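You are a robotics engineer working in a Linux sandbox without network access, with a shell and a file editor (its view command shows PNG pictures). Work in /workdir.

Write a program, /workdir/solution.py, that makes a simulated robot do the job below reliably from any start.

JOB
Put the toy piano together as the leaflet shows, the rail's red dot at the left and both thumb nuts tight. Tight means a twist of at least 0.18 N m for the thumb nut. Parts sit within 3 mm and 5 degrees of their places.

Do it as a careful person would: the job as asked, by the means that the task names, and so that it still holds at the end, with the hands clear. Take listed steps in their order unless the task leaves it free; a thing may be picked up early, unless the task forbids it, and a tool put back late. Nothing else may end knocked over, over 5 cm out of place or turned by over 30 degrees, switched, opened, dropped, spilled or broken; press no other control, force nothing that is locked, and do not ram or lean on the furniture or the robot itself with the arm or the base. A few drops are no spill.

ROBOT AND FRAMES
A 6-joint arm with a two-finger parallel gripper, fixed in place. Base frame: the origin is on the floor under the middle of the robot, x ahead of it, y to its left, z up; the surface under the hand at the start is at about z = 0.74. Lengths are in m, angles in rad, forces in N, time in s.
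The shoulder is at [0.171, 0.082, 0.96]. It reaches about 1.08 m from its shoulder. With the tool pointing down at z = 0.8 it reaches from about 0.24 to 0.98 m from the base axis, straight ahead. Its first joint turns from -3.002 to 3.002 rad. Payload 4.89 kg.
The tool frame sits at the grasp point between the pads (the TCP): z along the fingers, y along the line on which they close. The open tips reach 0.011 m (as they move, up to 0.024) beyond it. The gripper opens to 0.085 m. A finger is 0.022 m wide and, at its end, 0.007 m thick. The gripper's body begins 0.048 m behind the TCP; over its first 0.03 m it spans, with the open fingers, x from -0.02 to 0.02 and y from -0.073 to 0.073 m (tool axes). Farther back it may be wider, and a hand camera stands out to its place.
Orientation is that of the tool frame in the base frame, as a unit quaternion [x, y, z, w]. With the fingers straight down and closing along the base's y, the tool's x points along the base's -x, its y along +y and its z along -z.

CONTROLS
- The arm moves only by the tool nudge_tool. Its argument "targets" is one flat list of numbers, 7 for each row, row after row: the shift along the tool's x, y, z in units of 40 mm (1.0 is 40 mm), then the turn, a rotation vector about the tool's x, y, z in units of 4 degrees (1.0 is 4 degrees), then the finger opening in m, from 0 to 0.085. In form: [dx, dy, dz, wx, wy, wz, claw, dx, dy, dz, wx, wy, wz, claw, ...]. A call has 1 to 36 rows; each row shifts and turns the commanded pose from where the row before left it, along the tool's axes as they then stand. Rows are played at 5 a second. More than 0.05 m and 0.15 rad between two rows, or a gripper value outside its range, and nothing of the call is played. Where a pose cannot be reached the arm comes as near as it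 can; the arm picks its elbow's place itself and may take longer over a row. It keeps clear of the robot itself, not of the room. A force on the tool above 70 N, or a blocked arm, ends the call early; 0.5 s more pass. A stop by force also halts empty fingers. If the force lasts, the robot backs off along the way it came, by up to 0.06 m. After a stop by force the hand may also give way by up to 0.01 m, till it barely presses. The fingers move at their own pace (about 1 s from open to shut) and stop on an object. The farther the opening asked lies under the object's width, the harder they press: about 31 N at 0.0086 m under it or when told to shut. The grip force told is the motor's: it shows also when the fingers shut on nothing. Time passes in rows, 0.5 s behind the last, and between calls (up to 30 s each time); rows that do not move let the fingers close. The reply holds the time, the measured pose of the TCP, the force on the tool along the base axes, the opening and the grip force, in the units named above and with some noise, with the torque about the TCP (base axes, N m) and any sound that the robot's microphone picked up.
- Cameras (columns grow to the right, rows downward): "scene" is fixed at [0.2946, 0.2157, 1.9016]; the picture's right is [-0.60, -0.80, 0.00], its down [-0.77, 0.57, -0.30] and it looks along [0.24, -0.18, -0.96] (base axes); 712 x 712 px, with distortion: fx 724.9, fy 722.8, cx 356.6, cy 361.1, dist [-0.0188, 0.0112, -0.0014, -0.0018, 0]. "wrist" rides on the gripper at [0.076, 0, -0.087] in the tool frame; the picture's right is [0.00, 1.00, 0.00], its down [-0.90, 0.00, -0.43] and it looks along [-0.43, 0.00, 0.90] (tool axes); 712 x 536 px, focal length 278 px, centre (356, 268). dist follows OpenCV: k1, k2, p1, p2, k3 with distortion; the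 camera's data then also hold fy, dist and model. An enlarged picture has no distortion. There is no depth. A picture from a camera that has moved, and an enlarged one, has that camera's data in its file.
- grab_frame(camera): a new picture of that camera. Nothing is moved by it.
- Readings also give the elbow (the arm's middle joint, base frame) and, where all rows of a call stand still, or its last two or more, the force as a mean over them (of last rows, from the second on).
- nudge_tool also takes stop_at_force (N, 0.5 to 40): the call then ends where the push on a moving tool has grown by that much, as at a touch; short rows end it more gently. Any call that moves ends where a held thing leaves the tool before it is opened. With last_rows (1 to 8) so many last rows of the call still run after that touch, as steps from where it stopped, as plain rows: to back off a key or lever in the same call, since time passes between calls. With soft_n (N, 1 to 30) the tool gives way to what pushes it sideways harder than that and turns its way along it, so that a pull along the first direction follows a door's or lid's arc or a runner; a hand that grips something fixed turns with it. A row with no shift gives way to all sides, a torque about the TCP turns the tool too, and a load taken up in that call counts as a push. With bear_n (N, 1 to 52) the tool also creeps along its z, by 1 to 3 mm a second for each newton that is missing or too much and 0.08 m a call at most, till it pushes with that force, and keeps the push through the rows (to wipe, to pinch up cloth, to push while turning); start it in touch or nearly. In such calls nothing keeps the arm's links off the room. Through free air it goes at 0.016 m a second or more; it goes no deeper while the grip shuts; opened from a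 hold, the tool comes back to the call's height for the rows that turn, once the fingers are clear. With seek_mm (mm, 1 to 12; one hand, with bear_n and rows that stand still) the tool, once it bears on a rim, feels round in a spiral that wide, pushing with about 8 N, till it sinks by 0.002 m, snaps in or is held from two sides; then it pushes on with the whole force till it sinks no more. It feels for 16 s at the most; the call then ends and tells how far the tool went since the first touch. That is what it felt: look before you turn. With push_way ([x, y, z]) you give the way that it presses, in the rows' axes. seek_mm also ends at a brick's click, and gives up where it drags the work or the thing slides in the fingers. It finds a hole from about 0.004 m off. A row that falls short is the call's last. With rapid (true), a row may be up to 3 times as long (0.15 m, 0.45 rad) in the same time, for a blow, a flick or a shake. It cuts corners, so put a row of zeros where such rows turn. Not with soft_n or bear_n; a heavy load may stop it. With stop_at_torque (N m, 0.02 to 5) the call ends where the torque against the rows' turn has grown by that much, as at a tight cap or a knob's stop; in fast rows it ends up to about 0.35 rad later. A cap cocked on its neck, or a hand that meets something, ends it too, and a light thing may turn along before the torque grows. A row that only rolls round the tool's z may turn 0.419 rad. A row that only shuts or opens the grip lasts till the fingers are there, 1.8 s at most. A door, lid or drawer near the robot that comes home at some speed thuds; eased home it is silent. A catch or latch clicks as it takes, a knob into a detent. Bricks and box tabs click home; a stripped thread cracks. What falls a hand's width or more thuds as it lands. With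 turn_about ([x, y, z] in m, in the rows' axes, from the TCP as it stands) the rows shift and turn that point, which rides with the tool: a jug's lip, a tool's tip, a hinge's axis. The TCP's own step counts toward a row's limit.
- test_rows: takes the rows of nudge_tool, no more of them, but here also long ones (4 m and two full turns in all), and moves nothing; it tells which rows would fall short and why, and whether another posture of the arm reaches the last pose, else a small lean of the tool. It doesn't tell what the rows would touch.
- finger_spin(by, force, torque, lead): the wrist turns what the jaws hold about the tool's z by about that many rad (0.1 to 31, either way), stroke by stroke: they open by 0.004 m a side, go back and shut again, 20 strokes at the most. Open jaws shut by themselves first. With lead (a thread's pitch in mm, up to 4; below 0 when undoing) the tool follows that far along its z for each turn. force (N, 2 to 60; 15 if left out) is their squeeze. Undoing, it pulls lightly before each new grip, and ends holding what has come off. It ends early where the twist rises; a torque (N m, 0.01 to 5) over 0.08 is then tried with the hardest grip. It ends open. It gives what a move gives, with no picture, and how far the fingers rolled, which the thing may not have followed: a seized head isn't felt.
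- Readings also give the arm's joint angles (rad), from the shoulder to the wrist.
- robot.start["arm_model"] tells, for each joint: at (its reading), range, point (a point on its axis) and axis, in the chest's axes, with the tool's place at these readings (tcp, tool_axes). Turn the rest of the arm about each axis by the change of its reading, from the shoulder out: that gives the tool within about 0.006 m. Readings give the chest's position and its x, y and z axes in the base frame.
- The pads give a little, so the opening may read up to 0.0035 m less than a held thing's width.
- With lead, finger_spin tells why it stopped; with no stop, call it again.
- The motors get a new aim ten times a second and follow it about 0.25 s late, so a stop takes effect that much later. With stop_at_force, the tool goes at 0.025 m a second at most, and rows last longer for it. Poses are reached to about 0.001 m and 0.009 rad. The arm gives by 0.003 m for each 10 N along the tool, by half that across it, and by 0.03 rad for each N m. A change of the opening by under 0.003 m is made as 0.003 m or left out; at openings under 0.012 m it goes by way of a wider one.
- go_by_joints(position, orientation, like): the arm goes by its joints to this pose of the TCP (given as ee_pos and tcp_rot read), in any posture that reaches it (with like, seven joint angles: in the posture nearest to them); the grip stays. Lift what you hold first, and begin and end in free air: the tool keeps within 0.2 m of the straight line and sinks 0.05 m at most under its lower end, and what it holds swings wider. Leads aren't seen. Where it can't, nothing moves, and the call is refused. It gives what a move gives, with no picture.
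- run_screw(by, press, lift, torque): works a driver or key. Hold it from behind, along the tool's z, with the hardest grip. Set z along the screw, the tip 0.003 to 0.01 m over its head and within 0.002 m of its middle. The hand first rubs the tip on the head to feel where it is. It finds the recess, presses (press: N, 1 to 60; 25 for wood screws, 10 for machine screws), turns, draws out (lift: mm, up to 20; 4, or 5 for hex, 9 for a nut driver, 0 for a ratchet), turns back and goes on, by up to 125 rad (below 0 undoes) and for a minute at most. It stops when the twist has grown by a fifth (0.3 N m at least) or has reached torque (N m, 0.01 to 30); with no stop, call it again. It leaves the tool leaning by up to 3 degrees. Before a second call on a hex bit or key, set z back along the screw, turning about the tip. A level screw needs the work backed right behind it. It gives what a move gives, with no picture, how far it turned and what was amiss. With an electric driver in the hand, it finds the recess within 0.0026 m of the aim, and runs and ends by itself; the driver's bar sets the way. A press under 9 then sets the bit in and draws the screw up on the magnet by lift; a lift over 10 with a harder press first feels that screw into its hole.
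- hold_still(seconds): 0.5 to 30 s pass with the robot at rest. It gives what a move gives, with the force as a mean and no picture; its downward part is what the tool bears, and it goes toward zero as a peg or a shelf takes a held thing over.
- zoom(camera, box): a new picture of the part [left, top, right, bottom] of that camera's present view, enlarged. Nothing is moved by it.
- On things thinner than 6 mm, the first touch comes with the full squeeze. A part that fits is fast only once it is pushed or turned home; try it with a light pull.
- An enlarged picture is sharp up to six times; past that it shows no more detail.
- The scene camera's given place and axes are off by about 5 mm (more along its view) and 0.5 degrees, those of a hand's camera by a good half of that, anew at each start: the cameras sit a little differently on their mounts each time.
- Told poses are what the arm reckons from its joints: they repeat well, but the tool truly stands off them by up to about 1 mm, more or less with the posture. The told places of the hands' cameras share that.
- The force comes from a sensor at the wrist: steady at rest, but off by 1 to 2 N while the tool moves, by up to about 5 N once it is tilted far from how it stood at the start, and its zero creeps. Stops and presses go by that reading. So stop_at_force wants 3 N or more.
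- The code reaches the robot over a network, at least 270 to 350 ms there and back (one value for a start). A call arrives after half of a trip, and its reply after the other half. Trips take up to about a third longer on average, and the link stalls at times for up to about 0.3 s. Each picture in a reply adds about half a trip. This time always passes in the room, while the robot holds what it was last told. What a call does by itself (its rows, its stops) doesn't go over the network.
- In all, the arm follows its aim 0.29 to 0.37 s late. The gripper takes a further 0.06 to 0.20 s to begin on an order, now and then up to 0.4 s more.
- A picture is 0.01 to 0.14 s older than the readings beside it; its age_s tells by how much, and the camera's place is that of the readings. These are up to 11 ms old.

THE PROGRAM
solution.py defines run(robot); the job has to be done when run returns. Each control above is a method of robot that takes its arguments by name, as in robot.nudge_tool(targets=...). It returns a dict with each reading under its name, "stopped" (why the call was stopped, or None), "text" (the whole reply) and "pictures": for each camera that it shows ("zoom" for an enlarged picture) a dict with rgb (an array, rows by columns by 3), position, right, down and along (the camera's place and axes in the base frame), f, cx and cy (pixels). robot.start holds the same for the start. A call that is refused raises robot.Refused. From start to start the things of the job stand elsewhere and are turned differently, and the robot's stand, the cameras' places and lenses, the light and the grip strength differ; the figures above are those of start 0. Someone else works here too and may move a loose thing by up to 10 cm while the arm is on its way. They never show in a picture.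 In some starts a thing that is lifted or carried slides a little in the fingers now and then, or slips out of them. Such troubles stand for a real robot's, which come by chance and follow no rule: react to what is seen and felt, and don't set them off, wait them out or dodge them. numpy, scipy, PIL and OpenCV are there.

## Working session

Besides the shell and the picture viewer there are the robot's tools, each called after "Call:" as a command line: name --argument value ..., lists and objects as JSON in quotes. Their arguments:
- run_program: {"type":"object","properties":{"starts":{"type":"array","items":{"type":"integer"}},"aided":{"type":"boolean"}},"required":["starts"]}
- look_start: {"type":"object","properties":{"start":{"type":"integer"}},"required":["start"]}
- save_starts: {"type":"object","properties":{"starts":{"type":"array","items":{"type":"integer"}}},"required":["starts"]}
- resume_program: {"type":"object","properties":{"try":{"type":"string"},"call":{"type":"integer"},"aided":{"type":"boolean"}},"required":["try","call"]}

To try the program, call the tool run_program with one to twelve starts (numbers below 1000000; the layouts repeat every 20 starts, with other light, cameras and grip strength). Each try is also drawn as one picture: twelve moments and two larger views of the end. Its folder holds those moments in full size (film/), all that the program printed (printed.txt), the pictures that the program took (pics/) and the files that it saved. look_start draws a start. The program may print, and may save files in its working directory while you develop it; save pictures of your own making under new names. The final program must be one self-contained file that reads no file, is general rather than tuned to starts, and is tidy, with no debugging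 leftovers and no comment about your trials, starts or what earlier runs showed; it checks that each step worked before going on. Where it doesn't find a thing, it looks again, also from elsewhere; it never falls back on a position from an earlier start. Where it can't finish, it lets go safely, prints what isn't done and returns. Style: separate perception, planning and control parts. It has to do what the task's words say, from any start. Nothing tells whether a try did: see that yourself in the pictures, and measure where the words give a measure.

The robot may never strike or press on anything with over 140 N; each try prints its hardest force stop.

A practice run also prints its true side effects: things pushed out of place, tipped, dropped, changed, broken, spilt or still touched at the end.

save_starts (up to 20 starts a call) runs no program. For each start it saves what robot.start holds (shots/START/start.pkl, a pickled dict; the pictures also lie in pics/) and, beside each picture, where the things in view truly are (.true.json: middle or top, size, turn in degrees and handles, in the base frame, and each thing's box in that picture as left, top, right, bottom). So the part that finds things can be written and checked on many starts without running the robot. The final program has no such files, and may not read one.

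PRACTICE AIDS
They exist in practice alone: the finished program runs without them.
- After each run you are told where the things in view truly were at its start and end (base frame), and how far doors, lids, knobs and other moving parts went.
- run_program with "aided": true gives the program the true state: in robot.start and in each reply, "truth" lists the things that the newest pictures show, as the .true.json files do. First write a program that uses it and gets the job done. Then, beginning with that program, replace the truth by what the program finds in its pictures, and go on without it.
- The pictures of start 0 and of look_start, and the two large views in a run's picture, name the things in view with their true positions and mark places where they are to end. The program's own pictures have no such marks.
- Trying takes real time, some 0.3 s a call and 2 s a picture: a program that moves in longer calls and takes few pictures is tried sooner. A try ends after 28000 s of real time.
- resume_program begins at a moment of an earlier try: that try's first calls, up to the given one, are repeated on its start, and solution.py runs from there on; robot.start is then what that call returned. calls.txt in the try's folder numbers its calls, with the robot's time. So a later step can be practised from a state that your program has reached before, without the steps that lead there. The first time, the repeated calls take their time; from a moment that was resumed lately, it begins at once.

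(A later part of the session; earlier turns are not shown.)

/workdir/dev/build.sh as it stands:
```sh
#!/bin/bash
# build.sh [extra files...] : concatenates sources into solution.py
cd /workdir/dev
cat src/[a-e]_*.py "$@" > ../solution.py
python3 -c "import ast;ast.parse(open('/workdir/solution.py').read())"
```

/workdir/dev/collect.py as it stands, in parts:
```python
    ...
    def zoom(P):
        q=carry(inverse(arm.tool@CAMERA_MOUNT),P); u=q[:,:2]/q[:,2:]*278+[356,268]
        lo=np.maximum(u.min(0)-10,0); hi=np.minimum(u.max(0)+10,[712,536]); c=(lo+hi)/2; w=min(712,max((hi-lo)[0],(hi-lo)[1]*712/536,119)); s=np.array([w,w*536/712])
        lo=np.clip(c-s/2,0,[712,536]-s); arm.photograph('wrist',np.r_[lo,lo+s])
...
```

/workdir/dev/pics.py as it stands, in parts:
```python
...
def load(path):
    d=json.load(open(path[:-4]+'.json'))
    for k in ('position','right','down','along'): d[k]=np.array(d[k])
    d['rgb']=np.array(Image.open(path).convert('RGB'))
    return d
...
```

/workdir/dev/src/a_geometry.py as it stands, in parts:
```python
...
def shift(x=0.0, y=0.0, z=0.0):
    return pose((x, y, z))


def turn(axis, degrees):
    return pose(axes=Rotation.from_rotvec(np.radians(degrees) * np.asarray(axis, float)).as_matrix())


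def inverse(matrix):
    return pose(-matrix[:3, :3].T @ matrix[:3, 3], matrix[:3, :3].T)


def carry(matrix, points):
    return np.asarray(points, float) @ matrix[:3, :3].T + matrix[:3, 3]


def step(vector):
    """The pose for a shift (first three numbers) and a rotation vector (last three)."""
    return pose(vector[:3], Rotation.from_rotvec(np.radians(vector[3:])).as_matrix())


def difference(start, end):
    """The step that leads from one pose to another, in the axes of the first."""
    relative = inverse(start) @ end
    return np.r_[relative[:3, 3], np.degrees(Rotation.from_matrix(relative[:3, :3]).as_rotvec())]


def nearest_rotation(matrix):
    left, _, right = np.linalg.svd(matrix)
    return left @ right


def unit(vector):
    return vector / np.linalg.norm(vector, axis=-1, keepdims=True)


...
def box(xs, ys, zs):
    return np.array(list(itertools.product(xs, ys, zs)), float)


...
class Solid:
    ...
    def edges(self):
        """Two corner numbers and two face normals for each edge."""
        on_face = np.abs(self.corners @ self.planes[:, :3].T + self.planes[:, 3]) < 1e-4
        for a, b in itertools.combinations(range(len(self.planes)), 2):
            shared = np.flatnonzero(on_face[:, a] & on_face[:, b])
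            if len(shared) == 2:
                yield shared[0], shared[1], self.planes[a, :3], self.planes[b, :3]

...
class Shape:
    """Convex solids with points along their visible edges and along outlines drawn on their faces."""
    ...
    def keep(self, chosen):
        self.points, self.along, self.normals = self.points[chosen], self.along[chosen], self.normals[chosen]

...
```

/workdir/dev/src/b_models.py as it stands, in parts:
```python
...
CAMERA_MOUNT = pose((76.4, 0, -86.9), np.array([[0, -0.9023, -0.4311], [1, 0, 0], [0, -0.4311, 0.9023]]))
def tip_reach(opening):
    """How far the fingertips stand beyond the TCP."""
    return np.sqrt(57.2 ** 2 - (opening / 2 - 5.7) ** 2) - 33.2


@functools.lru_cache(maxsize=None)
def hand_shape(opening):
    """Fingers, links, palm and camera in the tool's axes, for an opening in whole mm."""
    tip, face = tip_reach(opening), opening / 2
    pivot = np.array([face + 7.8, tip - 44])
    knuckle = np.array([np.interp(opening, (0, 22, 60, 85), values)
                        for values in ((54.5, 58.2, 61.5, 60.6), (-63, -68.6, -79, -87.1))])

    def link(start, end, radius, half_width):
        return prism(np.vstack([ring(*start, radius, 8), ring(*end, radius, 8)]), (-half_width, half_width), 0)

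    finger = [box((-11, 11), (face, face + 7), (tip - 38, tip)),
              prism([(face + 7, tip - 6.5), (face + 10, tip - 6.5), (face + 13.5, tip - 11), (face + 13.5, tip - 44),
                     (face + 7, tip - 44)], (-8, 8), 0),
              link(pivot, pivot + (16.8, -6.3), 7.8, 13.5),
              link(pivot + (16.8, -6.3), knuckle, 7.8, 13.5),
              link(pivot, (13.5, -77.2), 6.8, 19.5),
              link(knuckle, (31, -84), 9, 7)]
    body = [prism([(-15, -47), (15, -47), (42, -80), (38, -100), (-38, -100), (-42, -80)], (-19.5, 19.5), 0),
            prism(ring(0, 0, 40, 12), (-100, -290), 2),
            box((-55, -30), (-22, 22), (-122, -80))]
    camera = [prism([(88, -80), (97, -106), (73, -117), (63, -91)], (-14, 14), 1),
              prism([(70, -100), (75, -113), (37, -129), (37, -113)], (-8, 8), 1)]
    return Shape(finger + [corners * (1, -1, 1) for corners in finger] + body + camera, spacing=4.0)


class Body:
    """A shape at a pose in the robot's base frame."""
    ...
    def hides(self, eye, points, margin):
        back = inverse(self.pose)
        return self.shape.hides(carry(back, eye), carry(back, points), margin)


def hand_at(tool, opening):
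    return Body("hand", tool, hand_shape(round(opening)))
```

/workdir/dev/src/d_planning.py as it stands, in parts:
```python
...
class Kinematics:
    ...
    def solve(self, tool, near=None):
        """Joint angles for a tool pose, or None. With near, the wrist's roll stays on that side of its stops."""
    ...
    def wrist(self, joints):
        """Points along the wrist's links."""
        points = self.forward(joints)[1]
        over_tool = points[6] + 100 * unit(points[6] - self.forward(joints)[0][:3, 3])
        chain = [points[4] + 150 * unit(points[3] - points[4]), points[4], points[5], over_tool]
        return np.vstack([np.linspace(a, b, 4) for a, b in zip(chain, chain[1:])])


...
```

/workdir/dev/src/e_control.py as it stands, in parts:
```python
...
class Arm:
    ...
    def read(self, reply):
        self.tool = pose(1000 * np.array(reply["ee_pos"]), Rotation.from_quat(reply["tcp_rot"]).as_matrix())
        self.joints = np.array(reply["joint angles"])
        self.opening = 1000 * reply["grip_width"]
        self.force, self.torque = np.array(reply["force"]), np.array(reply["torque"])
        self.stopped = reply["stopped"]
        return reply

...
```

```bash
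cd /workdir; cat > dev/src/c1_fitting.py <<'E'


# =============================================================================
# Perception: fitting the models' edges to pictures from the hand's camera.
# =============================================================================

class Lens:
    """How the true camera stands off the told one."""

    def __init__(self):
        self.offset = np.eye(4)


class View:
    """One picture, with the camera's pose and the hand that took it."""

    def __init__(self, picture, opening, lens):
        self.rgb, self.lens, self.opening = picture["rgb"], lens, opening
        axes = nearest_rotation(np.c_[picture["right"], picture["down"], picture["along"]])
        self.told = pose(1000 * np.array(picture["position"]), axes)
        self.focal, self.centre = picture["f"], np.array([picture["cx"], picture["cy"]]) - 0.5
        self.tool = self.told @ inverse(CAMERA_MOUNT)
        self.hand = hand_at(self.tool, opening)

    @property
    def pose(self):
        return self.told @ self.lens.offset

    @property
    def eye(self):
        return self.pose[:3, 3]

    def project(self, points):
        local = carry(inverse(self.pose), points)
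        return local[..., :2] / np.maximum(local[..., 2:], 1) * self.focal + self.centre

    def pixel_size(self, point):
        return max(10, (point - self.eye) @ self.pose[:3, 2]) / self.focal

    def shows(self, points, obstacles=(), margin=1.0):
        """Whether the points lie inside the picture and behind neither the hand nor an obstacle."""
        pixels = self.project(points)
        shown = ((pixels > 3) & (pixels < np.array(self.rgb.shape[1::-1]) - 4)).all(axis=-1)
        for body in (self.hand, *obstacles):
            if shown.any():
                shown[shown] = ~body.hides(self.eye, points[shown], margin)
        return shown

    def colours(self, points, blur=0.6):
        """RGB at a 2-d array of points, smoothed over blur pixels."""
        image = cv2.GaussianBlur(self.rgb.astype(np.float32), (0, 0), blur)
        return cv2.remap(image, self.project(points).astype(np.float32), None, cv2.INTER_LINEAR,
                         borderMode=cv2.BORDER_REPLICATE)


class Trace:
    """How sharply a picture changes across each visible edge point of a body, within reach on either side."""

    STEPS = 16

    def __init__(self, body, view, others, reach, behind_hand=True):
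        shape, axes = body.shape, body.pose[:3, :3]
        points, along = carry(body.pose, shape.points), shape.along @ axes.T
        normals, sight = shape.normals @ axes.T, unit(points - view.eye)
        across = np.cross(sight, along)
        seen = (np.einsum("nij,nj->ni", normals, sight).min(axis=1) < -0.15) & (np.linalg.norm(across, axis=1) > 0.2)
        if seen.any():
            seen[seen] = view.shows(points[seen], others, behind_hand=behind_hand)
        if seen.any():
            seen[seen] = ~body.hides(view.eye, points[seen] + 0.2 * normals[seen].sum(axis=1), 0.05)
        self.view, self.seen = view, seen
        self.points, self.across = points[seen], unit(across[seen])
        self.pixel = view.pixel_size(np.mean(self.points, axis=0) if seen.any() else body.middle)
        self.stride = max(reach / self.STEPS, self.pixel / 2)
        self.offsets = self.stride * np.arange(-self.STEPS, self.STEPS + 1)
        self.strength = np.zeros((seen.sum(), len(self.offsets)))
        if seen.any():
            self.measure(along[seen])

    def measure(self, along):
        width = max(self.stride, self.pixel)
        half = round(width / self.stride)
        offsets = self.stride * np.arange(-self.STEPS - 4 * half, self.STEPS + 4 * half + 1)
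        line = self.points[:, None] + offsets[:, None] * self.across[:, None]
        lines = np.vstack([line + k * max(0.6, width) * along[:, None] for k in (-1, 0, 1)])
        colours = self.view.colours(lines, 0.6 * width / self.pixel).reshape(3, *line.shape).mean(axis=0)
        change = np.linalg.norm(colours[:, 2 * half:] - colours[:, :-2 * half], axis=2)
        beside = np.minimum(change[:, 6 * half:], change[:, :-6 * half])
        ridge = np.maximum(0, change[:, 3 * half:-3 * half] - beside)
        contrast = ridge / (colours[:, 4 * half:-4 * half].mean(axis=2) + 60)
        tallest = cv2.dilate(contrast, np.ones((1, 6 * half + 1)))
        self.strength = (contrast / (tallest + 1e-6)) ** 2 * tallest / (tallest + 0.06)

    def leverage(self, frame):
        """How far each point moves across its edge for a step, in the frame's axes."""
        arms = np.radians(np.cross(self.points - frame[:3, 3], self.across))
        return np.hstack([self.across @ frame[:3, :3], arms @ frame[:3, :3]])

    def at(self, moves):
        """The strength that each point (last axis) meets when it is moved."""
        column = np.rint(moves / self.stride).astype(int) + self.STEPS
        inside = (column >= 0) & (column <= 2 * self.STEPS)
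        return self.strength[np.arange(len(self.points)), np.clip(column, 0, 2 * self.STEPS)] * inside

    def pull(self, moves, width):
        """Where the edges within about width (in strides) draw the moved points, and how firmly."""
        weights = self.strength * np.exp(-0.5 * ((self.offsets - moves[:, None]) / (width * self.stride)) ** 2)
        total = weights.sum(axis=1)
        firmness = weights.max(axis=1, initial=0) ** 2 / (2 * self.stride + 0.3) ** 2
        return weights @ self.offsets / (total + 1e-9), firmness
E
python3 - <<'E'
import re
p='/workdir/dev/src/c1_fitting.py'
s=open(p).read()
s=s.replace('''    def shows(self, points, obstacles=(), margin=1.0):
        """Whether the points lie inside the picture and behind neither the hand nor an obstacle."""''','''    def shows(self, points, obstacles=(), behind_hand=True):
        """Whether the points lie inside the picture and behind neither the hand nor an obstacle."""''')
s=s.replace('''        for body in (self.hand, *obstacles):
            if shown.any():
                shown[shown] = ~body.hides(self.eye, points[shown], margin)''','''        for body, margin in [(self.hand, 1.5)] * behind_hand + [(body, 0.3) for body in obstacles]:
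            if shown.any():
                shown[shown] = ~body.hides(self.eye, points[shown], margin)''')
s+='''

def best_step(traces, levers, spread, reach):
    """The step that lays the most points on edges, by a random search that closes in."""
    random = np.random.default_rng(0)
    count = max(1, sum(len(lever) for lever in levers))
    information = sum(lever.T @ lever for lever in levers) / count / (reach / 2.5) ** 2 + np.diag(spread ** -2.0)
    mean, covariance = np.zeros(len(spread)), np.linalg.inv(information)
    for size in (1500, 500, 300, 200):
        steps = np.vstack([mean, random.multivariate_normal(mean, covariance, size)])
        score = sum(trace.at(steps @ lever.T).sum(axis=1) for trace, lever in zip(traces, levers)) / count
        best = steps[np.argsort(0.004 * ((steps / spread) ** 2).sum(axis=1) - score)[:12]]
        mean, covariance = best[0], 0.6 * np.cov(best.T) + 0.1 * covariance
    return mean


def settled_step(traces, levers, spread, start, wanted):
    """The least-squares step near start; what the pictures leave open stays near the step wanted."""
    for width in (3, 2.5, 2, 2, 1.5, 1.5, 1.5):
        matrix, vector = np.diag(spread ** -2.0), wanted / spread ** 2
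        for trace, lever in zip(traces, levers):
            goal, firmness = trace.pull(lever @ start, width)
            matrix, vector = matrix + lever.T * firmness @ lever, vector + lever.T * firmness @ goal
        start = np.linalg.solve(matrix, vector)
    return start


def fit(body, views, others, spread, reach, frame=None):
    """The body, moved to where its edges lie in the views.

    spread is how far it may be off along and about the axes of frame; reach is how far to look for edges.
    """
    frame = pose(body.middle) if frame is None else frame
    spread, moved, search = np.array(spread, float), np.eye(4), True
    while True:
        guess = Body(body.kind, frame @ moved @ inverse(frame) @ body.pose, body.shape)
        traces = [Trace(guess, view, others, reach) for view in views]
        levers = [trace.leverage(frame @ moved) for trace in traces]
        start = best_step(traces, levers, spread, reach) if search else np.zeros(6)
        moved = moved @ step(settled_step(traces, levers, spread, start, difference(moved, np.eye(4))))
        if not search and reach < max(2.0, 8 * min(trace.pixel for trace in traces)):
            return Body(body.kind, frame @ moved @ inverse(frame) @ body.pose, body.shape)
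        reach, search = reach / 2.5, reach > 12 and search


def support(body, views, others):
    """The mean edge strength along the body's visible edges, and the share of its edge points that were seen."""
    traces = [Trace(body, view, others, 3.0) for view in views]
    middle = Trace.STEPS
    strengths = np.concatenate([trace.strength[:, middle - 1:middle + 2].max(axis=1) for trace in traces])
    return strengths.sum() / (len(strengths) + 5), np.any([trace.seen for trace in traces], axis=0).mean()


def calibrate(case, views, lens):
    """Fits the case's pose and the lens together, to the case's edges and to those of the fingertips."""
    spread = np.array([10, 10, 10, 0.1, 0.1, 3, 4, 4, 6, 0.6, 0.6, 0.6])
    for reach in (20, 14, 10, 7, 5, 3, 3):
        frame, traces, levers = pose(case.middle), [], []
        for view in views:
            on_case = Trace(case, view, (), reach)
            on_pads = Trace(Body("pads", view.tool, pad_shape(view.opening)), view, (), reach, behind_hand=False)
            traces += [on_case, on_pads]
            levers += [np.hstack([on_case.leverage(frame), -on_case.leverage(view.pose)]),
                       np.hstack([0 * on_pads.leverage(frame), -on_pads.leverage(view.pose)])]
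        start = best_step(traces, levers, spread, reach) if reach > 12 else np.zeros(12)
        upright = np.r_[0, 0, 0, np.degrees(np.cross(case.pose[:3, 2], Z))]
        change = settled_step(traces, levers, spread, start, np.r_[upright, difference(lens.offset, np.eye(4))])
        case = Body("case", frame @ step(change[:6]) @ inverse(frame) @ case.pose)
        lens.offset = lens.offset @ step(change[6:])
    return case
'''
open(p,'w').write(s)
p='/workdir/dev/src/b_models.py'
s=open(p).read()
s=s.replace('''@functools.lru_cache(maxsize=None)
def hand_shape''','''def pad_shape(opening):
    """The two pads, whose edges near the tips show plainly in the hand's camera."""
    tip, face = tip_reach(opening), opening / 2
    shape = Shape([box((-11, 11), (side * face, side * (face + 7)), (tip - 38, tip)) for side in (-1, 1)], spacing=1.5)
    shape.keep(shape.points[:, 2] > tip - 22)
    return shape


@functools.lru_cache(maxsize=None)
def hand_shape''')
open(p,'w').write(s)
E
sed -i 's/src\/\[a-e\]_\*.py/src\/[a-e]*.py/' dev/build.sh
cat > dev/lib.py <<'E'
import glob,json,sys,time,pickle,os
from PIL import Image
exec(compile(''.join(open(f).read() for f in sorted(glob.glob('/workdir/dev/src/[a-e]*.py'))),'lib','exec'))
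np.set_printoptions(suppress=True,precision=2,linewidth=170)
def loadpic(path):
    d=json.load(open(path[:-4]+'.json')); d['rgb']=np.array(Image.open(path).convert('RGB')); return d
def truth(k):
    out={}
    for f in glob.glob(f'/workdir/shots/{k%20}/pics/*.true.json'):
        for t in json.load(open(f))['things']: out[tuple(t['centre'])]=t
    return list(out.values())
def true_case(k):
    t=[t for t in truth(k) if 'case' in t['name']][0]
    return Body('case',shift(t['centre'][0]*1000,t['centre'][1]*1000,t['foot_top_z'][0]*1000)@turn(Z,t['yaw']))
def overlay(view,bodies,others=(),scale=1,crop=None):
    im=cv2.resize(view.rgb,None,fx=scale,fy=scale,interpolation=cv2.INTER_CUBIC)
    for b in bodies:
        t=Trace(b,view,[o for o in others if o is not b],3.0,behind_hand=b.kind!='pads')
        s=t.strength[:,15:18].max(1) if len(t.points) else []
        for u,q in zip(view.project(t.points),s):
            cv2.circle(im,tuple((((u+.5)*scale-.5)*16).astype(int)),14,(0,255,255) if q>.3 else (255,0,255),-1,cv2.LINE_AA,4)
    return im
def sheet(ims,cols,path):
    h=max(i.shape[0] for i in ims);w=max(i.shape[1] for i in ims)
    m=np.zeros((h*((len(ims)+cols-1)//cols),w*cols,3),np.uint8)
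    for k,i in enumerate(ims):
        if i.ndim==2: i=np.dstack([i]*3)
        m[k//cols*h:k//cols*h+i.shape[0],k%cols*w:k%cols*w+i.shape[1]]=i
    Image.fromarray(m).save(path)
E
cat > /tmp/t1.py <<'E'
exec(open('/workdir/dev/lib.py').read())
ims=[]
for k in range(100,110):
    lens=Lens()
    views=[View(loadpic(f),85.1,lens) for f in sorted(glob.glob(f'/workdir/runs/007_start{k}/pics/*zoom.png'))]
    C=true_case(k); t=time.time()
    case=Body('case',C.pose@step([4,-4,2,0,0,1]))
    case=calibrate(case,views,lens)
    print(k,difference(C.pose,case.pose),difference(np.eye(4),lens.offset),np.round([support(case,[v],())[0] for v in views],2),np.round(time.time()-t,1))
    if k in(100,104): ims+=[overlay(v,[case,Body('pads',v.tool,pad_shape(85.1))]) for v in views[:3]]
sheet(ims,3,'/tmp/v/a.png')
E
python3 /tmp/t1.py
```

```text
100 [ 4. -4.  2.  0.  0.  1.] [-2.5   0.51 -4.29 -0.11  0.02  0.06] [0. 0. 0. 0. 0.] 0.4
101 [ 4. -4.  2.  0.  0.  1.] [-1.91 -1.07  1.84 -0.07  0.02  0.16] [0. 0. 0. 0. 0.] 0.4
102 [ 0.76 -0.93 -0.9  -0.15 -0.05  0.23] [-1.14 -3.12  4.92 -0.05  0.19 -0.48] [0.71 0.72 0.68 0.75 0.68] 0.8
103 [ 4. -4.  2.  0.  0.  1.] [ 0.25  2.76 -1.08 -0.2  -0.06 -0.18] [0. 0. 0. 0. 0.] 0.4
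104 [ 4. -4.  2.  0.  0.  1.] [ 0.73  1.38 -1.82  0.12  0.09  0.26] [0. 0. 0. 0. 0.] 0.4
105 [ 4. -4.  2.  0.  0.  1.] [-1.5  -0.87  0.97 -0.1  -0.15 -0.21] [0. 0. 0. 0. 0.] 0.4
106 [ 4. -4.  2.  0.  0.  1.] [ 1.12  1.52 -2.93 -0.1   0.24  0.26] [0. 0. 0. 0. 0.] 0.4
107 [ 4. -4.  2.  0.  0.  1.] [ 1.98  0.   -2.89 -0.11  0.05 -0.09] [0. 0. 0. 0. 0.] 0.4
108 [ 4. -4.  2.  0.  0.  1.] [-0.58 -2.5  -0.26 -0.03  0.12 -0.03] [0. 0. 0. 0. 0.] 0.4
109 [ 0.1  -0.44 -0.61 -0.    0.   -0.25] [-0.02 -2.33  2.78  0.05  0.07 -0.03] [0. 0. 0. 0. 0.] 0.6
```

View /tmp/v/a.png

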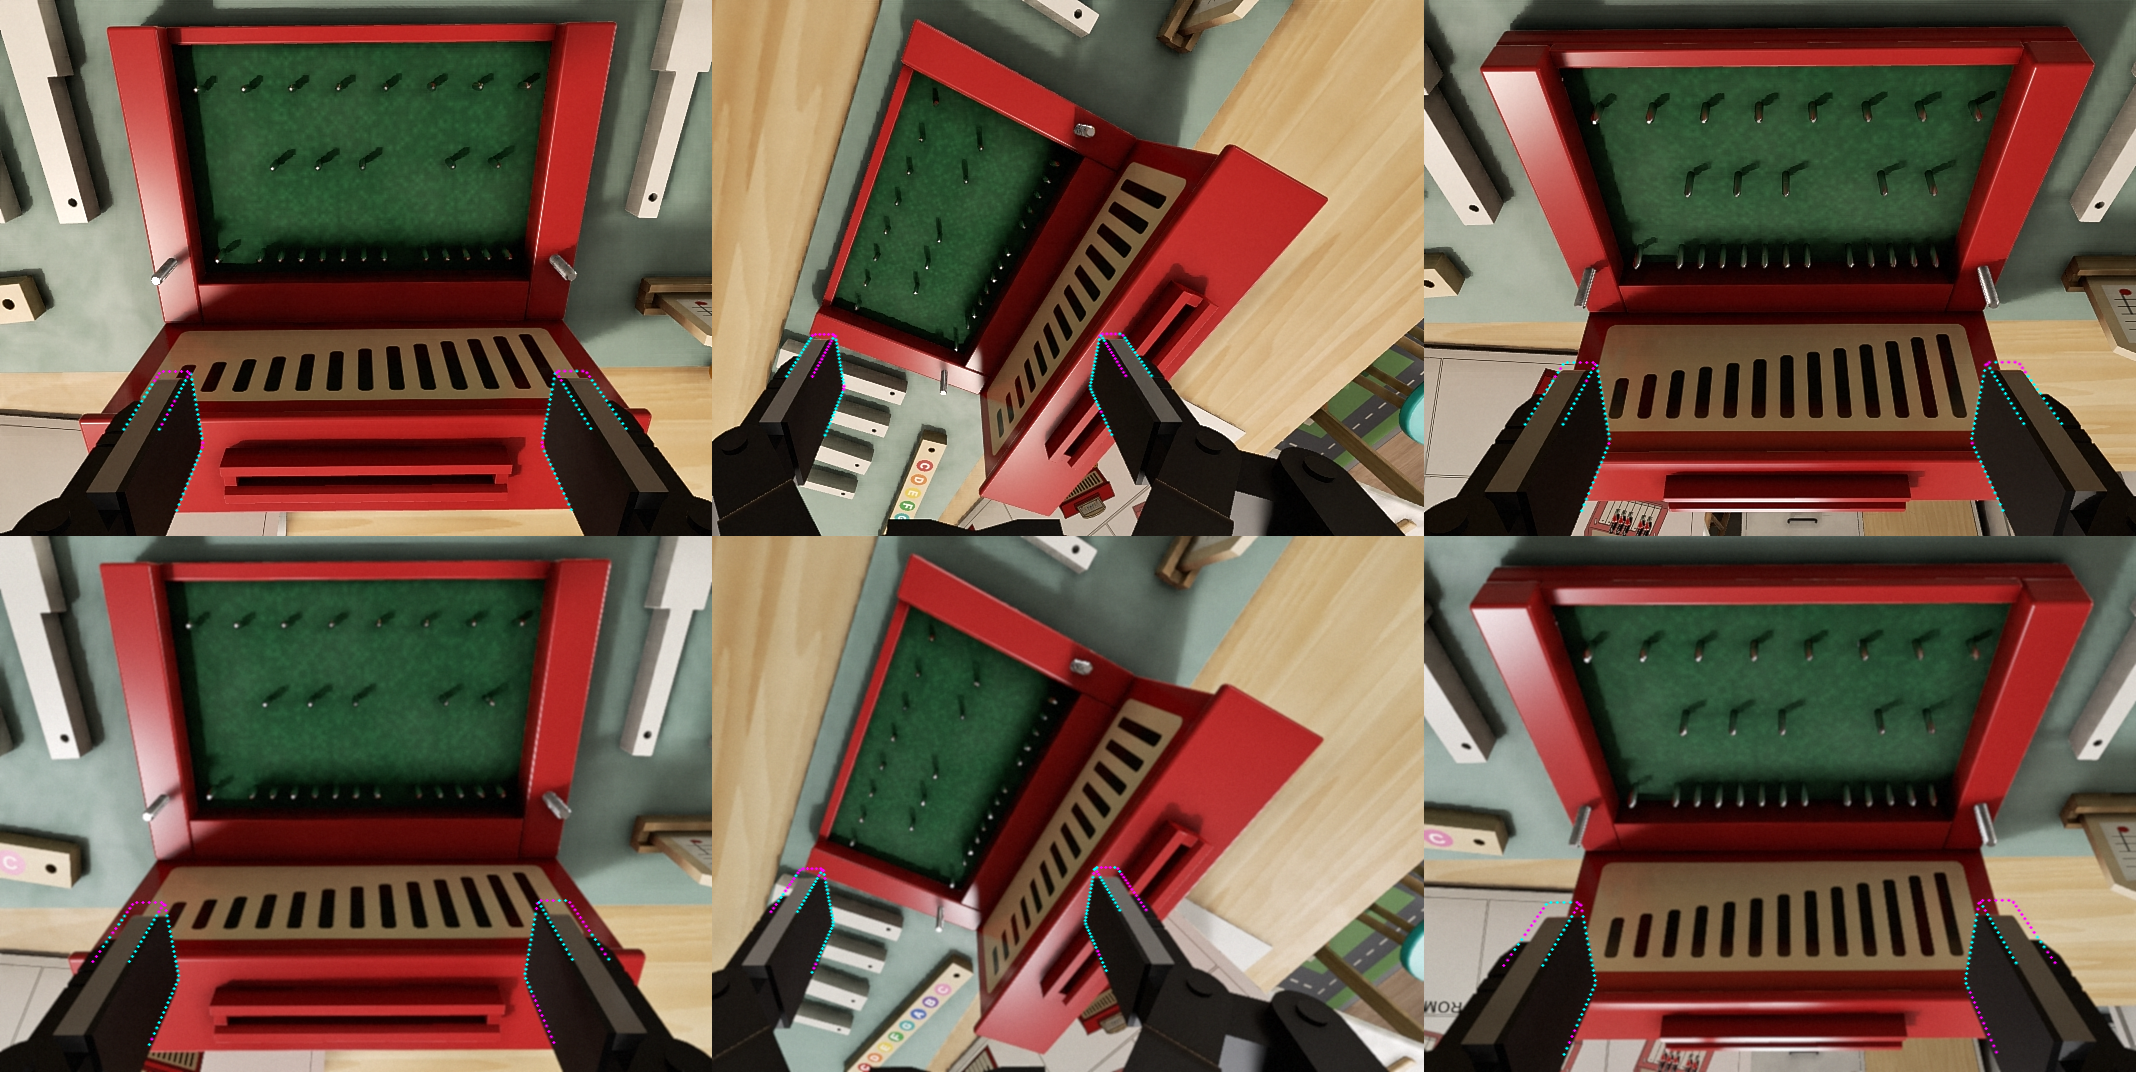

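```bash
cd /workdir; python3 - <<'E'
p='/workdir/dev/src/b_models.py'
s=open(p).read()
s=s.replace('def hand_shape(opening):','def hand_shape(opening, with_camera):').replace('+ body + camera, spacing','+ body + camera * with_camera, spacing')
s=s.replace('''def hand_at(tool, opening):
    return Body("hand", tool, hand_shape(round(opening)))''','''def hand_at(tool, opening, with_camera=True):
    return Body("hand", tool, hand_shape(round(opening), with_camera))''')
open(p,'w').write(s)
p='/workdir/dev/src/c1_fitting.py'
s=open(p).read()
s=s.replace('hand_at(self.tool, opening)','hand_at(self.tool, opening, with_camera=False)')
open(p,'w').write(s)
E
python3 /tmp/t1.py
```

```text
100 [-1.47 -0.03  0.27 -0.04  0.02  0.27] [-2.58  0.88 -4.85 -0.08  0.05  0.03] [0.81 0.77 0.76 0.78 0.77] 1.0
101 [ 0.37 -0.57 -0.19 -0.14 -0.04  0.17] [-2.18 -1.5   1.68 -0.33  0.07 -0.01] [0.78 0.75 0.73 0.76 0.7 ] 0.9
102 [ 0.76 -0.93 -0.9  -0.15 -0.05  0.23] [-1.14 -3.11  4.93 -0.04  0.19 -0.48] [0.71 0.72 0.68 0.75 0.68] 0.9
103 [ 0.18  0.67  0.35 -0.   -0.06  0.19] [-0.34  2.96 -1.74 -0.1   0.13 -0.32] [0.78 0.75 0.75 0.76 0.78] 0.9
104 [-0.49  0.66 -0.37 -0.14  0.    0.17] [ 0.79 -0.45 -3.34 -0.1   0.01  0.09] [0.68 0.68 0.69 0.68 0.69] 0.9
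105 [12.58  0.8   0.5  -0.01 -0.04  0.39] [-1.46 -0.42  0.47  0.09 -0.18 -0.19] [0.55 0.53 0.54 0.54 0.51] 0.9
106 [-0.57  0.62  0.28 -0.02 -0.03 -0.08] [ 1.42  1.48 -3.35 -0.21  0.13  0.37] [0.81 0.74 0.77 0.75 0.76] 0.9
107 [ 1.36  0.73 -0.43 -0.09 -0.05 -0.21] [ 2.37 -0.05 -3.35 -0.24 -0.08  0.06] [0.79 0.72 0.72 0.77 0.74] 0.9
108 [-0.09  0.39 -0.56 -0.18  0.04  0.3 ] [-1.09 -3.3  -0.34 -0.47  0.29 -0.23] [0.77 0.75 0.71 0.75 0.69] 0.9
109 [ 0.15 -0.73 -0.61 -0.16  0.02 -0.19] [-0.07 -2.21  2.59  0.17  0.11  0.07] [0.8  0.73 0.73 0.78 0.72] 0.9
```

View /tmp/v/a.png

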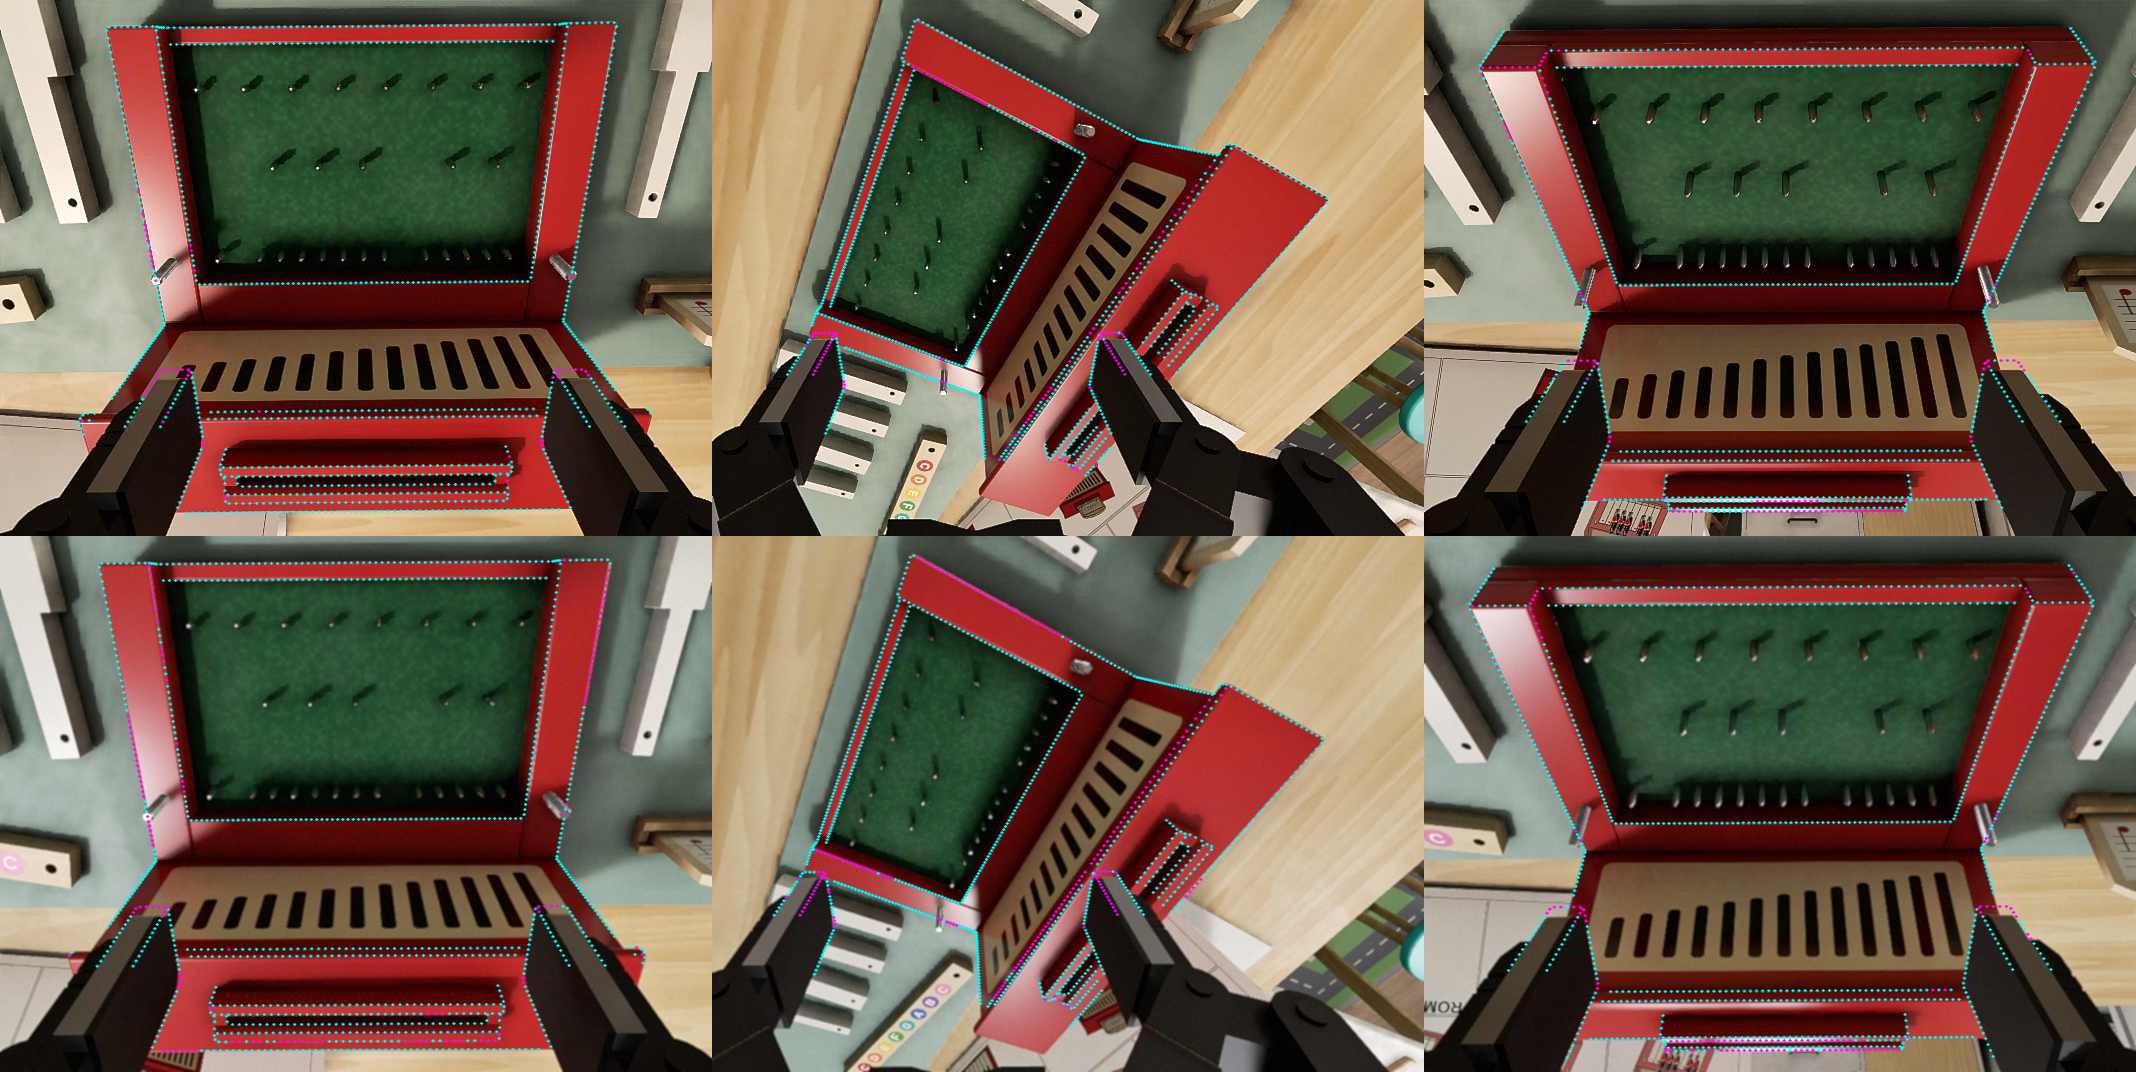

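```bash
cd /workdir; cat > /tmp/t2.py <<'E'
exec(open('/workdir/dev/lib.py').read())
real=pad_shape
def pad_shape(o):
    s=real(o); s.keep(np.zeros(len(s.points),bool)); return s
allv=[]
for k in range(100,110):
    lens=Lens()
    views=[View(loadpic(f),85.1,lens) for f in sorted(glob.glob(f'/workdir/runs/007_start{k}/pics/*zoom.png'))]
    C=true_case(k)
    case=calibrate(C,views,lens)
    print(k,difference(C.pose,case.pose),difference(np.eye(4),lens.offset),np.round([support(case,[v],())[0] for v in views],2))
    allv.append(views)
# per-edge offsets of the pads
for views in allv:
    out={}
    for v in views:
        b=Body('pads',v.tool,real(85.1)); t=Trace(b,v,(),2.4,behind_hand=False)
        P=b.shape.points[t.seen]; A=b.shape.along[t.seen]; N=b.shape.normals[t.seen].sum(1); ac=t.across@v.tool[:3,:3]
        for p,a,n,c,s in zip(P,A,N,ac,t.strength):
            key=(int(np.sign(p[1])),)+tuple((n*[1,np.sign(p[1]),1]).round().astype(int))
            sg=np.sign(c@ (np.array([0,0,1.]) if n[2] else np.array([0,np.sign(p[1]),0])))
            out.setdefault(key,[]).append(s if sg>0 else s[::-1])
    print(' '.join('%s:%.2f'%(''.join('-0+'[i+1] for i in k),t.offsets[np.mean(v,0).argmax()]) for k,v in sorted(out.items())))
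E
python3 /tmp/t2.py
```

```text
100 [-1.45 -0.    0.44 -0.07  0.    0.3 ] [-2.33  1.06 -5.04 -0.06  0.01 -0.02] [0.81 0.77 0.76 0.78 0.76]
101 [ 0.37 -0.54 -0.07 -0.13 -0.04  0.25] [-2.48 -1.51  1.55 -0.35  0.14 -0.09] [0.78 0.76 0.73 0.76 0.7 ]
102 [ 0.77 -0.89 -0.79 -0.12 -0.05  0.31] [-1.51 -3.24  4.79 -0.09  0.27 -0.54] [0.71 0.73 0.68 0.74 0.67]
103 [ 0.15  0.71  0.52 -0.02 -0.03  0.19] [-0.84  3.11 -1.93 -0.1   0.22 -0.29] [0.78 0.76 0.75 0.76 0.78]
104 [-0.48  0.73 -0.16 -0.09 -0.01  0.21] [ 0.96 -0.76 -3.64 -0.19 -0.02  0.05] [0.68 0.68 0.69 0.69 0.69]
105 [-0.63  0.97  0.67 -0.05  0.04  0.24] [-1.62  0.04  0.2   0.11 -0.15 -0.12] [0.77 0.7  0.72 0.69 0.71]
106 [-0.59  0.67  0.45 -0.01 -0.01 -0.09] [ 1.14  1.45 -3.55 -0.24  0.18  0.4 ] [0.81 0.75 0.77 0.75 0.76]
107 [ 1.34  0.76 -0.28 -0.09 -0.03 -0.22] [ 2.13 -0.07 -3.53 -0.26 -0.04  0.09] [0.79 0.72 0.72 0.77 0.74]
108 [-0.06  0.4  -0.42 -0.17  0.01  0.35] [-0.85 -3.39 -0.52 -0.5   0.24 -0.29] [0.77 0.74 0.71 0.75 0.68]
109 [ 0.15 -0.73 -0.57 -0.14  0.01 -0.21] [ 0.05 -2.38  2.52  0.13  0.09  0.09] [0.8  0.72 0.72 0.78 0.72]
---0:0.00 -0-+:-0.15 -+-0:1.05 -+0+:-2.40 -++0:-0.45 +--0:0.45 +0-+:-0.45 ++-0:1.35 ++0+:-2.25 +++0:-0.15
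---0:0.30 -0-+:-0.30 -+-0:1.35 -+0+:-2.10 -++0:-0.15 +--0:0.15 +0-+:0.00 ++-0:1.20 ++0+:-1.95 +++0:-0.15
---0:0.30 -0-+:-0.45 -+-0:1.50 -+0+:-2.25 -++0:0.00 +--0:0.30 +0-+:0.00 ++-0:1.20 ++0+:-1.80 +++0:-0.15
---0:0.60 -0-+:-0.60 -+-0:1.50 -+0+:-2.25 -++0:0.00 +--0:0.00 +0-+:0.00 ++-0:0.90 ++0+:-2.25 +++0:-0.45
---0:0.45 -0-+:-0.45 -+-0:1.20 -+0+:-2.25 -++0:-0.15 +--0:0.60 +0-+:-0.45 ++-0:1.50 ++0+:-1.95 +++0:0.15
---0:0.45 -0-+:-0.45 -+-0:1.20 -+0+:-2.40 -++0:-0.15 +--0:0.00 +0-+:-0.15 ++-0:0.90 ++0+:-2.40 +++0:-0.60
---0:0.60 -0-+:-0.45 -+-0:1.50 -+0+:-1.95 -++0:0.15 +--0:0.15 +0-+:-0.15 ++-0:1.20 ++0+:-2.10 +++0:-0.30
---0:0.45 -0-+:-0.45 -+-0:1.50 -+0+:-1.95 -++0:0.00 +--0:0.00 +0-+:-0.15 ++-0:1.20 ++0+:-2.25 +++0:-0.30
---0:0.00 -0-+:-0.15 -+-0:1.20 -+0+:-2.10 -++0:-0.30 +--0:0.60 +0-+:-0.30 ++-0:1.65 ++0+:-1.80 +++0:0.15
---0:0.30 -0-+:0.00 -+-0:1.50 -+0+:-1.80 -++0:0.00 +--0:0.30 +0-+:-0.15 ++-0:1.50 ++0+:-1.80 +++0:0.00
```

```bash
cd /workdir; python3 - <<'E'
import re
p='/workdir/dev/src/b_models.py'
s=open(p).read()
a=s.index('def pad_shape'); b=s.index('@functools.lru_cache(maxsize=None)\ndef hand_shape')
s=s[:a]+s[b:]
open(p,'w').write(s)
p='/workdir/dev/src/c1_fitting.py'
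s=open(p).read()
s=s.replace(', behind_hand=True','').replace(', behind_hand=behind_hand','').replace('[(self.hand, 1.5)] * behind_hand','[(self.hand, 1.5)]')
s=s[:s.index('def calibrate')]+'''def calibrate(case, views, lens):
    """Fits the case's pose and the lens together, from views with the camera turned different ways."""
    case = fit(case, views, (), (12, 12, 6, 0.1, 0.1, 4), 30)
    spread = np.array([10, 10, 10, 0.05, 0.05, 3, 4, 4, 6, 0.6, 0.6, 0.6])
    for reach in (24, 18, 14, 10, 7, 5, 3, 3):
        frame = pose(case.middle)
        traces = [Trace(case, view, (), reach) for view in views]
        levers = [np.hstack([trace.leverage(frame), -trace.leverage(trace.view.pose)]) for trace in traces]
        upright = np.r_[0, 0, 0, np.degrees(np.cross(case.pose[:3, 2], Z))]
        change = settled_step(traces, levers, spread, np.zeros(12), np.r_[upright, difference(lens.offset, np.eye(4))])
        case = Body("case", frame @ step(change[:6]) @ inverse(frame) @ case.pose)
        lens.offset = lens.offset @ step(change[6:])
    return case
'''
s=s.replace("self.rgb, self.lens, self.opening = picture[\"rgb\"], lens, opening","self.rgb, self.lens = picture[\"rgb\"], lens")
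open(p,'w').write(s)
E
sed -i "s/,behind_hand=b.kind!='pads'//" dev/lib.py
cat > /tmp/t1.py <<'E'
exec(open('/workdir/dev/lib.py').read())
rng=np.random.default_rng(1); cal={}
for k in range(100,110):
    pics=[loadpic(f) for f in sorted(glob.glob(f'/workdir/runs/007_start{k}/pics/*zoom.png'))]
    C=true_case(k); out=[]
    for j in range(6):
        lens=Lens(); lens.offset=step(rng.normal(size=6)*[2,2,3,.2,.2,.2]*(j>0))
        views=[View(p,85.1,lens) for p in pics]
        case=Body('case',C.pose@step(rng.normal(size=6)*[7,7,3,0,0,2.5]*(j>0)))
        case=calibrate(case,views,lens)
        if j==0: c0=case; cal[k]=(case.pose,lens.offset)
        out.append('%.2f/%.2f'%(np.abs(difference(c0.pose,case.pose)).max(),support(case,views,())[0]))
    print(k,*out)
pickle.dump(cal,open('/workdir/dev/cal.pkl','wb'))
E
time python3 /tmp/t1.py
```

```text
100 0.00/0.78 0.00/0.78 0.00/0.78 0.00/0.78 0.00/0.78 0.00/0.78
101 0.00/0.75 0.00/0.75 0.00/0.75 0.00/0.75 3.14/0.60 0.00/0.75
102 0.00/0.71 0.00/0.71 0.00/0.71 10.15/0.37 0.00/0.71 0.00/0.71
103 0.00/0.77 0.00/0.77 0.00/0.77 0.00/0.77 0.00/0.77 0.00/0.77
104 0.00/0.69 0.00/0.69 0.00/0.69 0.00/0.69 0.00/0.69 0.00/0.69
105 0.00/0.72 0.00/0.72 0.00/0.72 0.00/0.72 0.00/0.72 0.00/0.72
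106 0.00/0.77 0.00/0.77 0.00/0.77 0.00/0.77 0.00/0.77 0.00/0.77
107 0.00/0.75 0.00/0.75 0.00/0.75 0.00/0.75 0.00/0.75 0.00/0.75
108 0.00/0.74 0.00/0.74 0.00/0.74 0.00/0.74 0.00/0.74 0.00/0.74
109 0.00/0.75 0.00/0.75 0.00/0.75 0.00/0.75 23.58/0.59 0.00/0.75
real	0m57.848s
user	1m15.989s
sys	0m2.571s
```

```bash
cd /workdir; cat > dev/src/c2_finding.py <<'E'


# =============================================================================
# Perception: finding the case, the mat and the loose parts.
# =============================================================================

class Chart:
    """A level grid of cells in some frame, on which pictures are laid as if seen from straight above."""

    def __init__(self, frame, xs, ys, cell):
        self.frame, self.cell = frame, cell
        x, y = np.meshgrid(np.arange(*xs, cell), np.arange(*ys, cell))
        self.grid = np.dstack([x, y, np.zeros_like(x)]).astype(float)
        self.points = carry(frame, self.grid)

    def paint(self, views, height, obstacles=()):
        """The colours at that height over the grid, mostly from the steepest views, and where they are known."""
        points = self.points + np.multiply.outer(height, Z)
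        sparse = points[::3, ::3]
        total, weights = np.zeros(points.shape), np.zeros(points.shape[:2])
        for view in views:
            shown = view.shows(sparse.reshape(-1, 3), obstacles).reshape(sparse.shape[:2])
            steep = unit(view.eye - sparse)[..., 2].clip(0) ** 10
            weight = cv2.resize(cv2.erode(steep * shown, np.ones((3, 3))), weights.shape[::-1])
            blur = max(0.5, 0.5 * self.cell / view.pixel_size(sparse[shown].mean(axis=0))) if shown.any() else 1
            total += weight[..., None] * view.colours(points, blur)
            weights += weight
        return (total / (weights[..., None] + 1e-12)).astype(np.float32), weights > 1e-5
E
cat > /tmp/t3.py <<'E'
exec(open('/workdir/dev/lib.py').read())
cal=pickle.load(open('/workdir/dev/cal.pkl','rb')); ims=[]
for k in range(100,110):
    lens=Lens(); case=Body('case',cal[k][0]); lens.offset=cal[k][1]
    views=[View(loadpic(f),85.1,lens) for f in sorted(glob.glob(f'/workdir/runs/007_start{k}/pics/*wrist.png'))[-10:]]
    t=time.time(); ch=Chart(case.pose,(-660,660),(-380,190),1.5); im,ok=ch.paint(views,14,[case]); print(time.time()-t,end=' ')
    ims.append(im[::-1].astype(np.uint8))
sheet(ims,2,'/tmp/v/a.png')
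E
python3 /tmp/t3.py
```

```text
0.6105546951293945 0.5533015727996826 0.562147855758667 0.5410082340240479 0.5652544498443604 0.5652875900268555 0.5843517780303955 0.5556087493896484 0.5712001323699951 0.5553576946258545 
```

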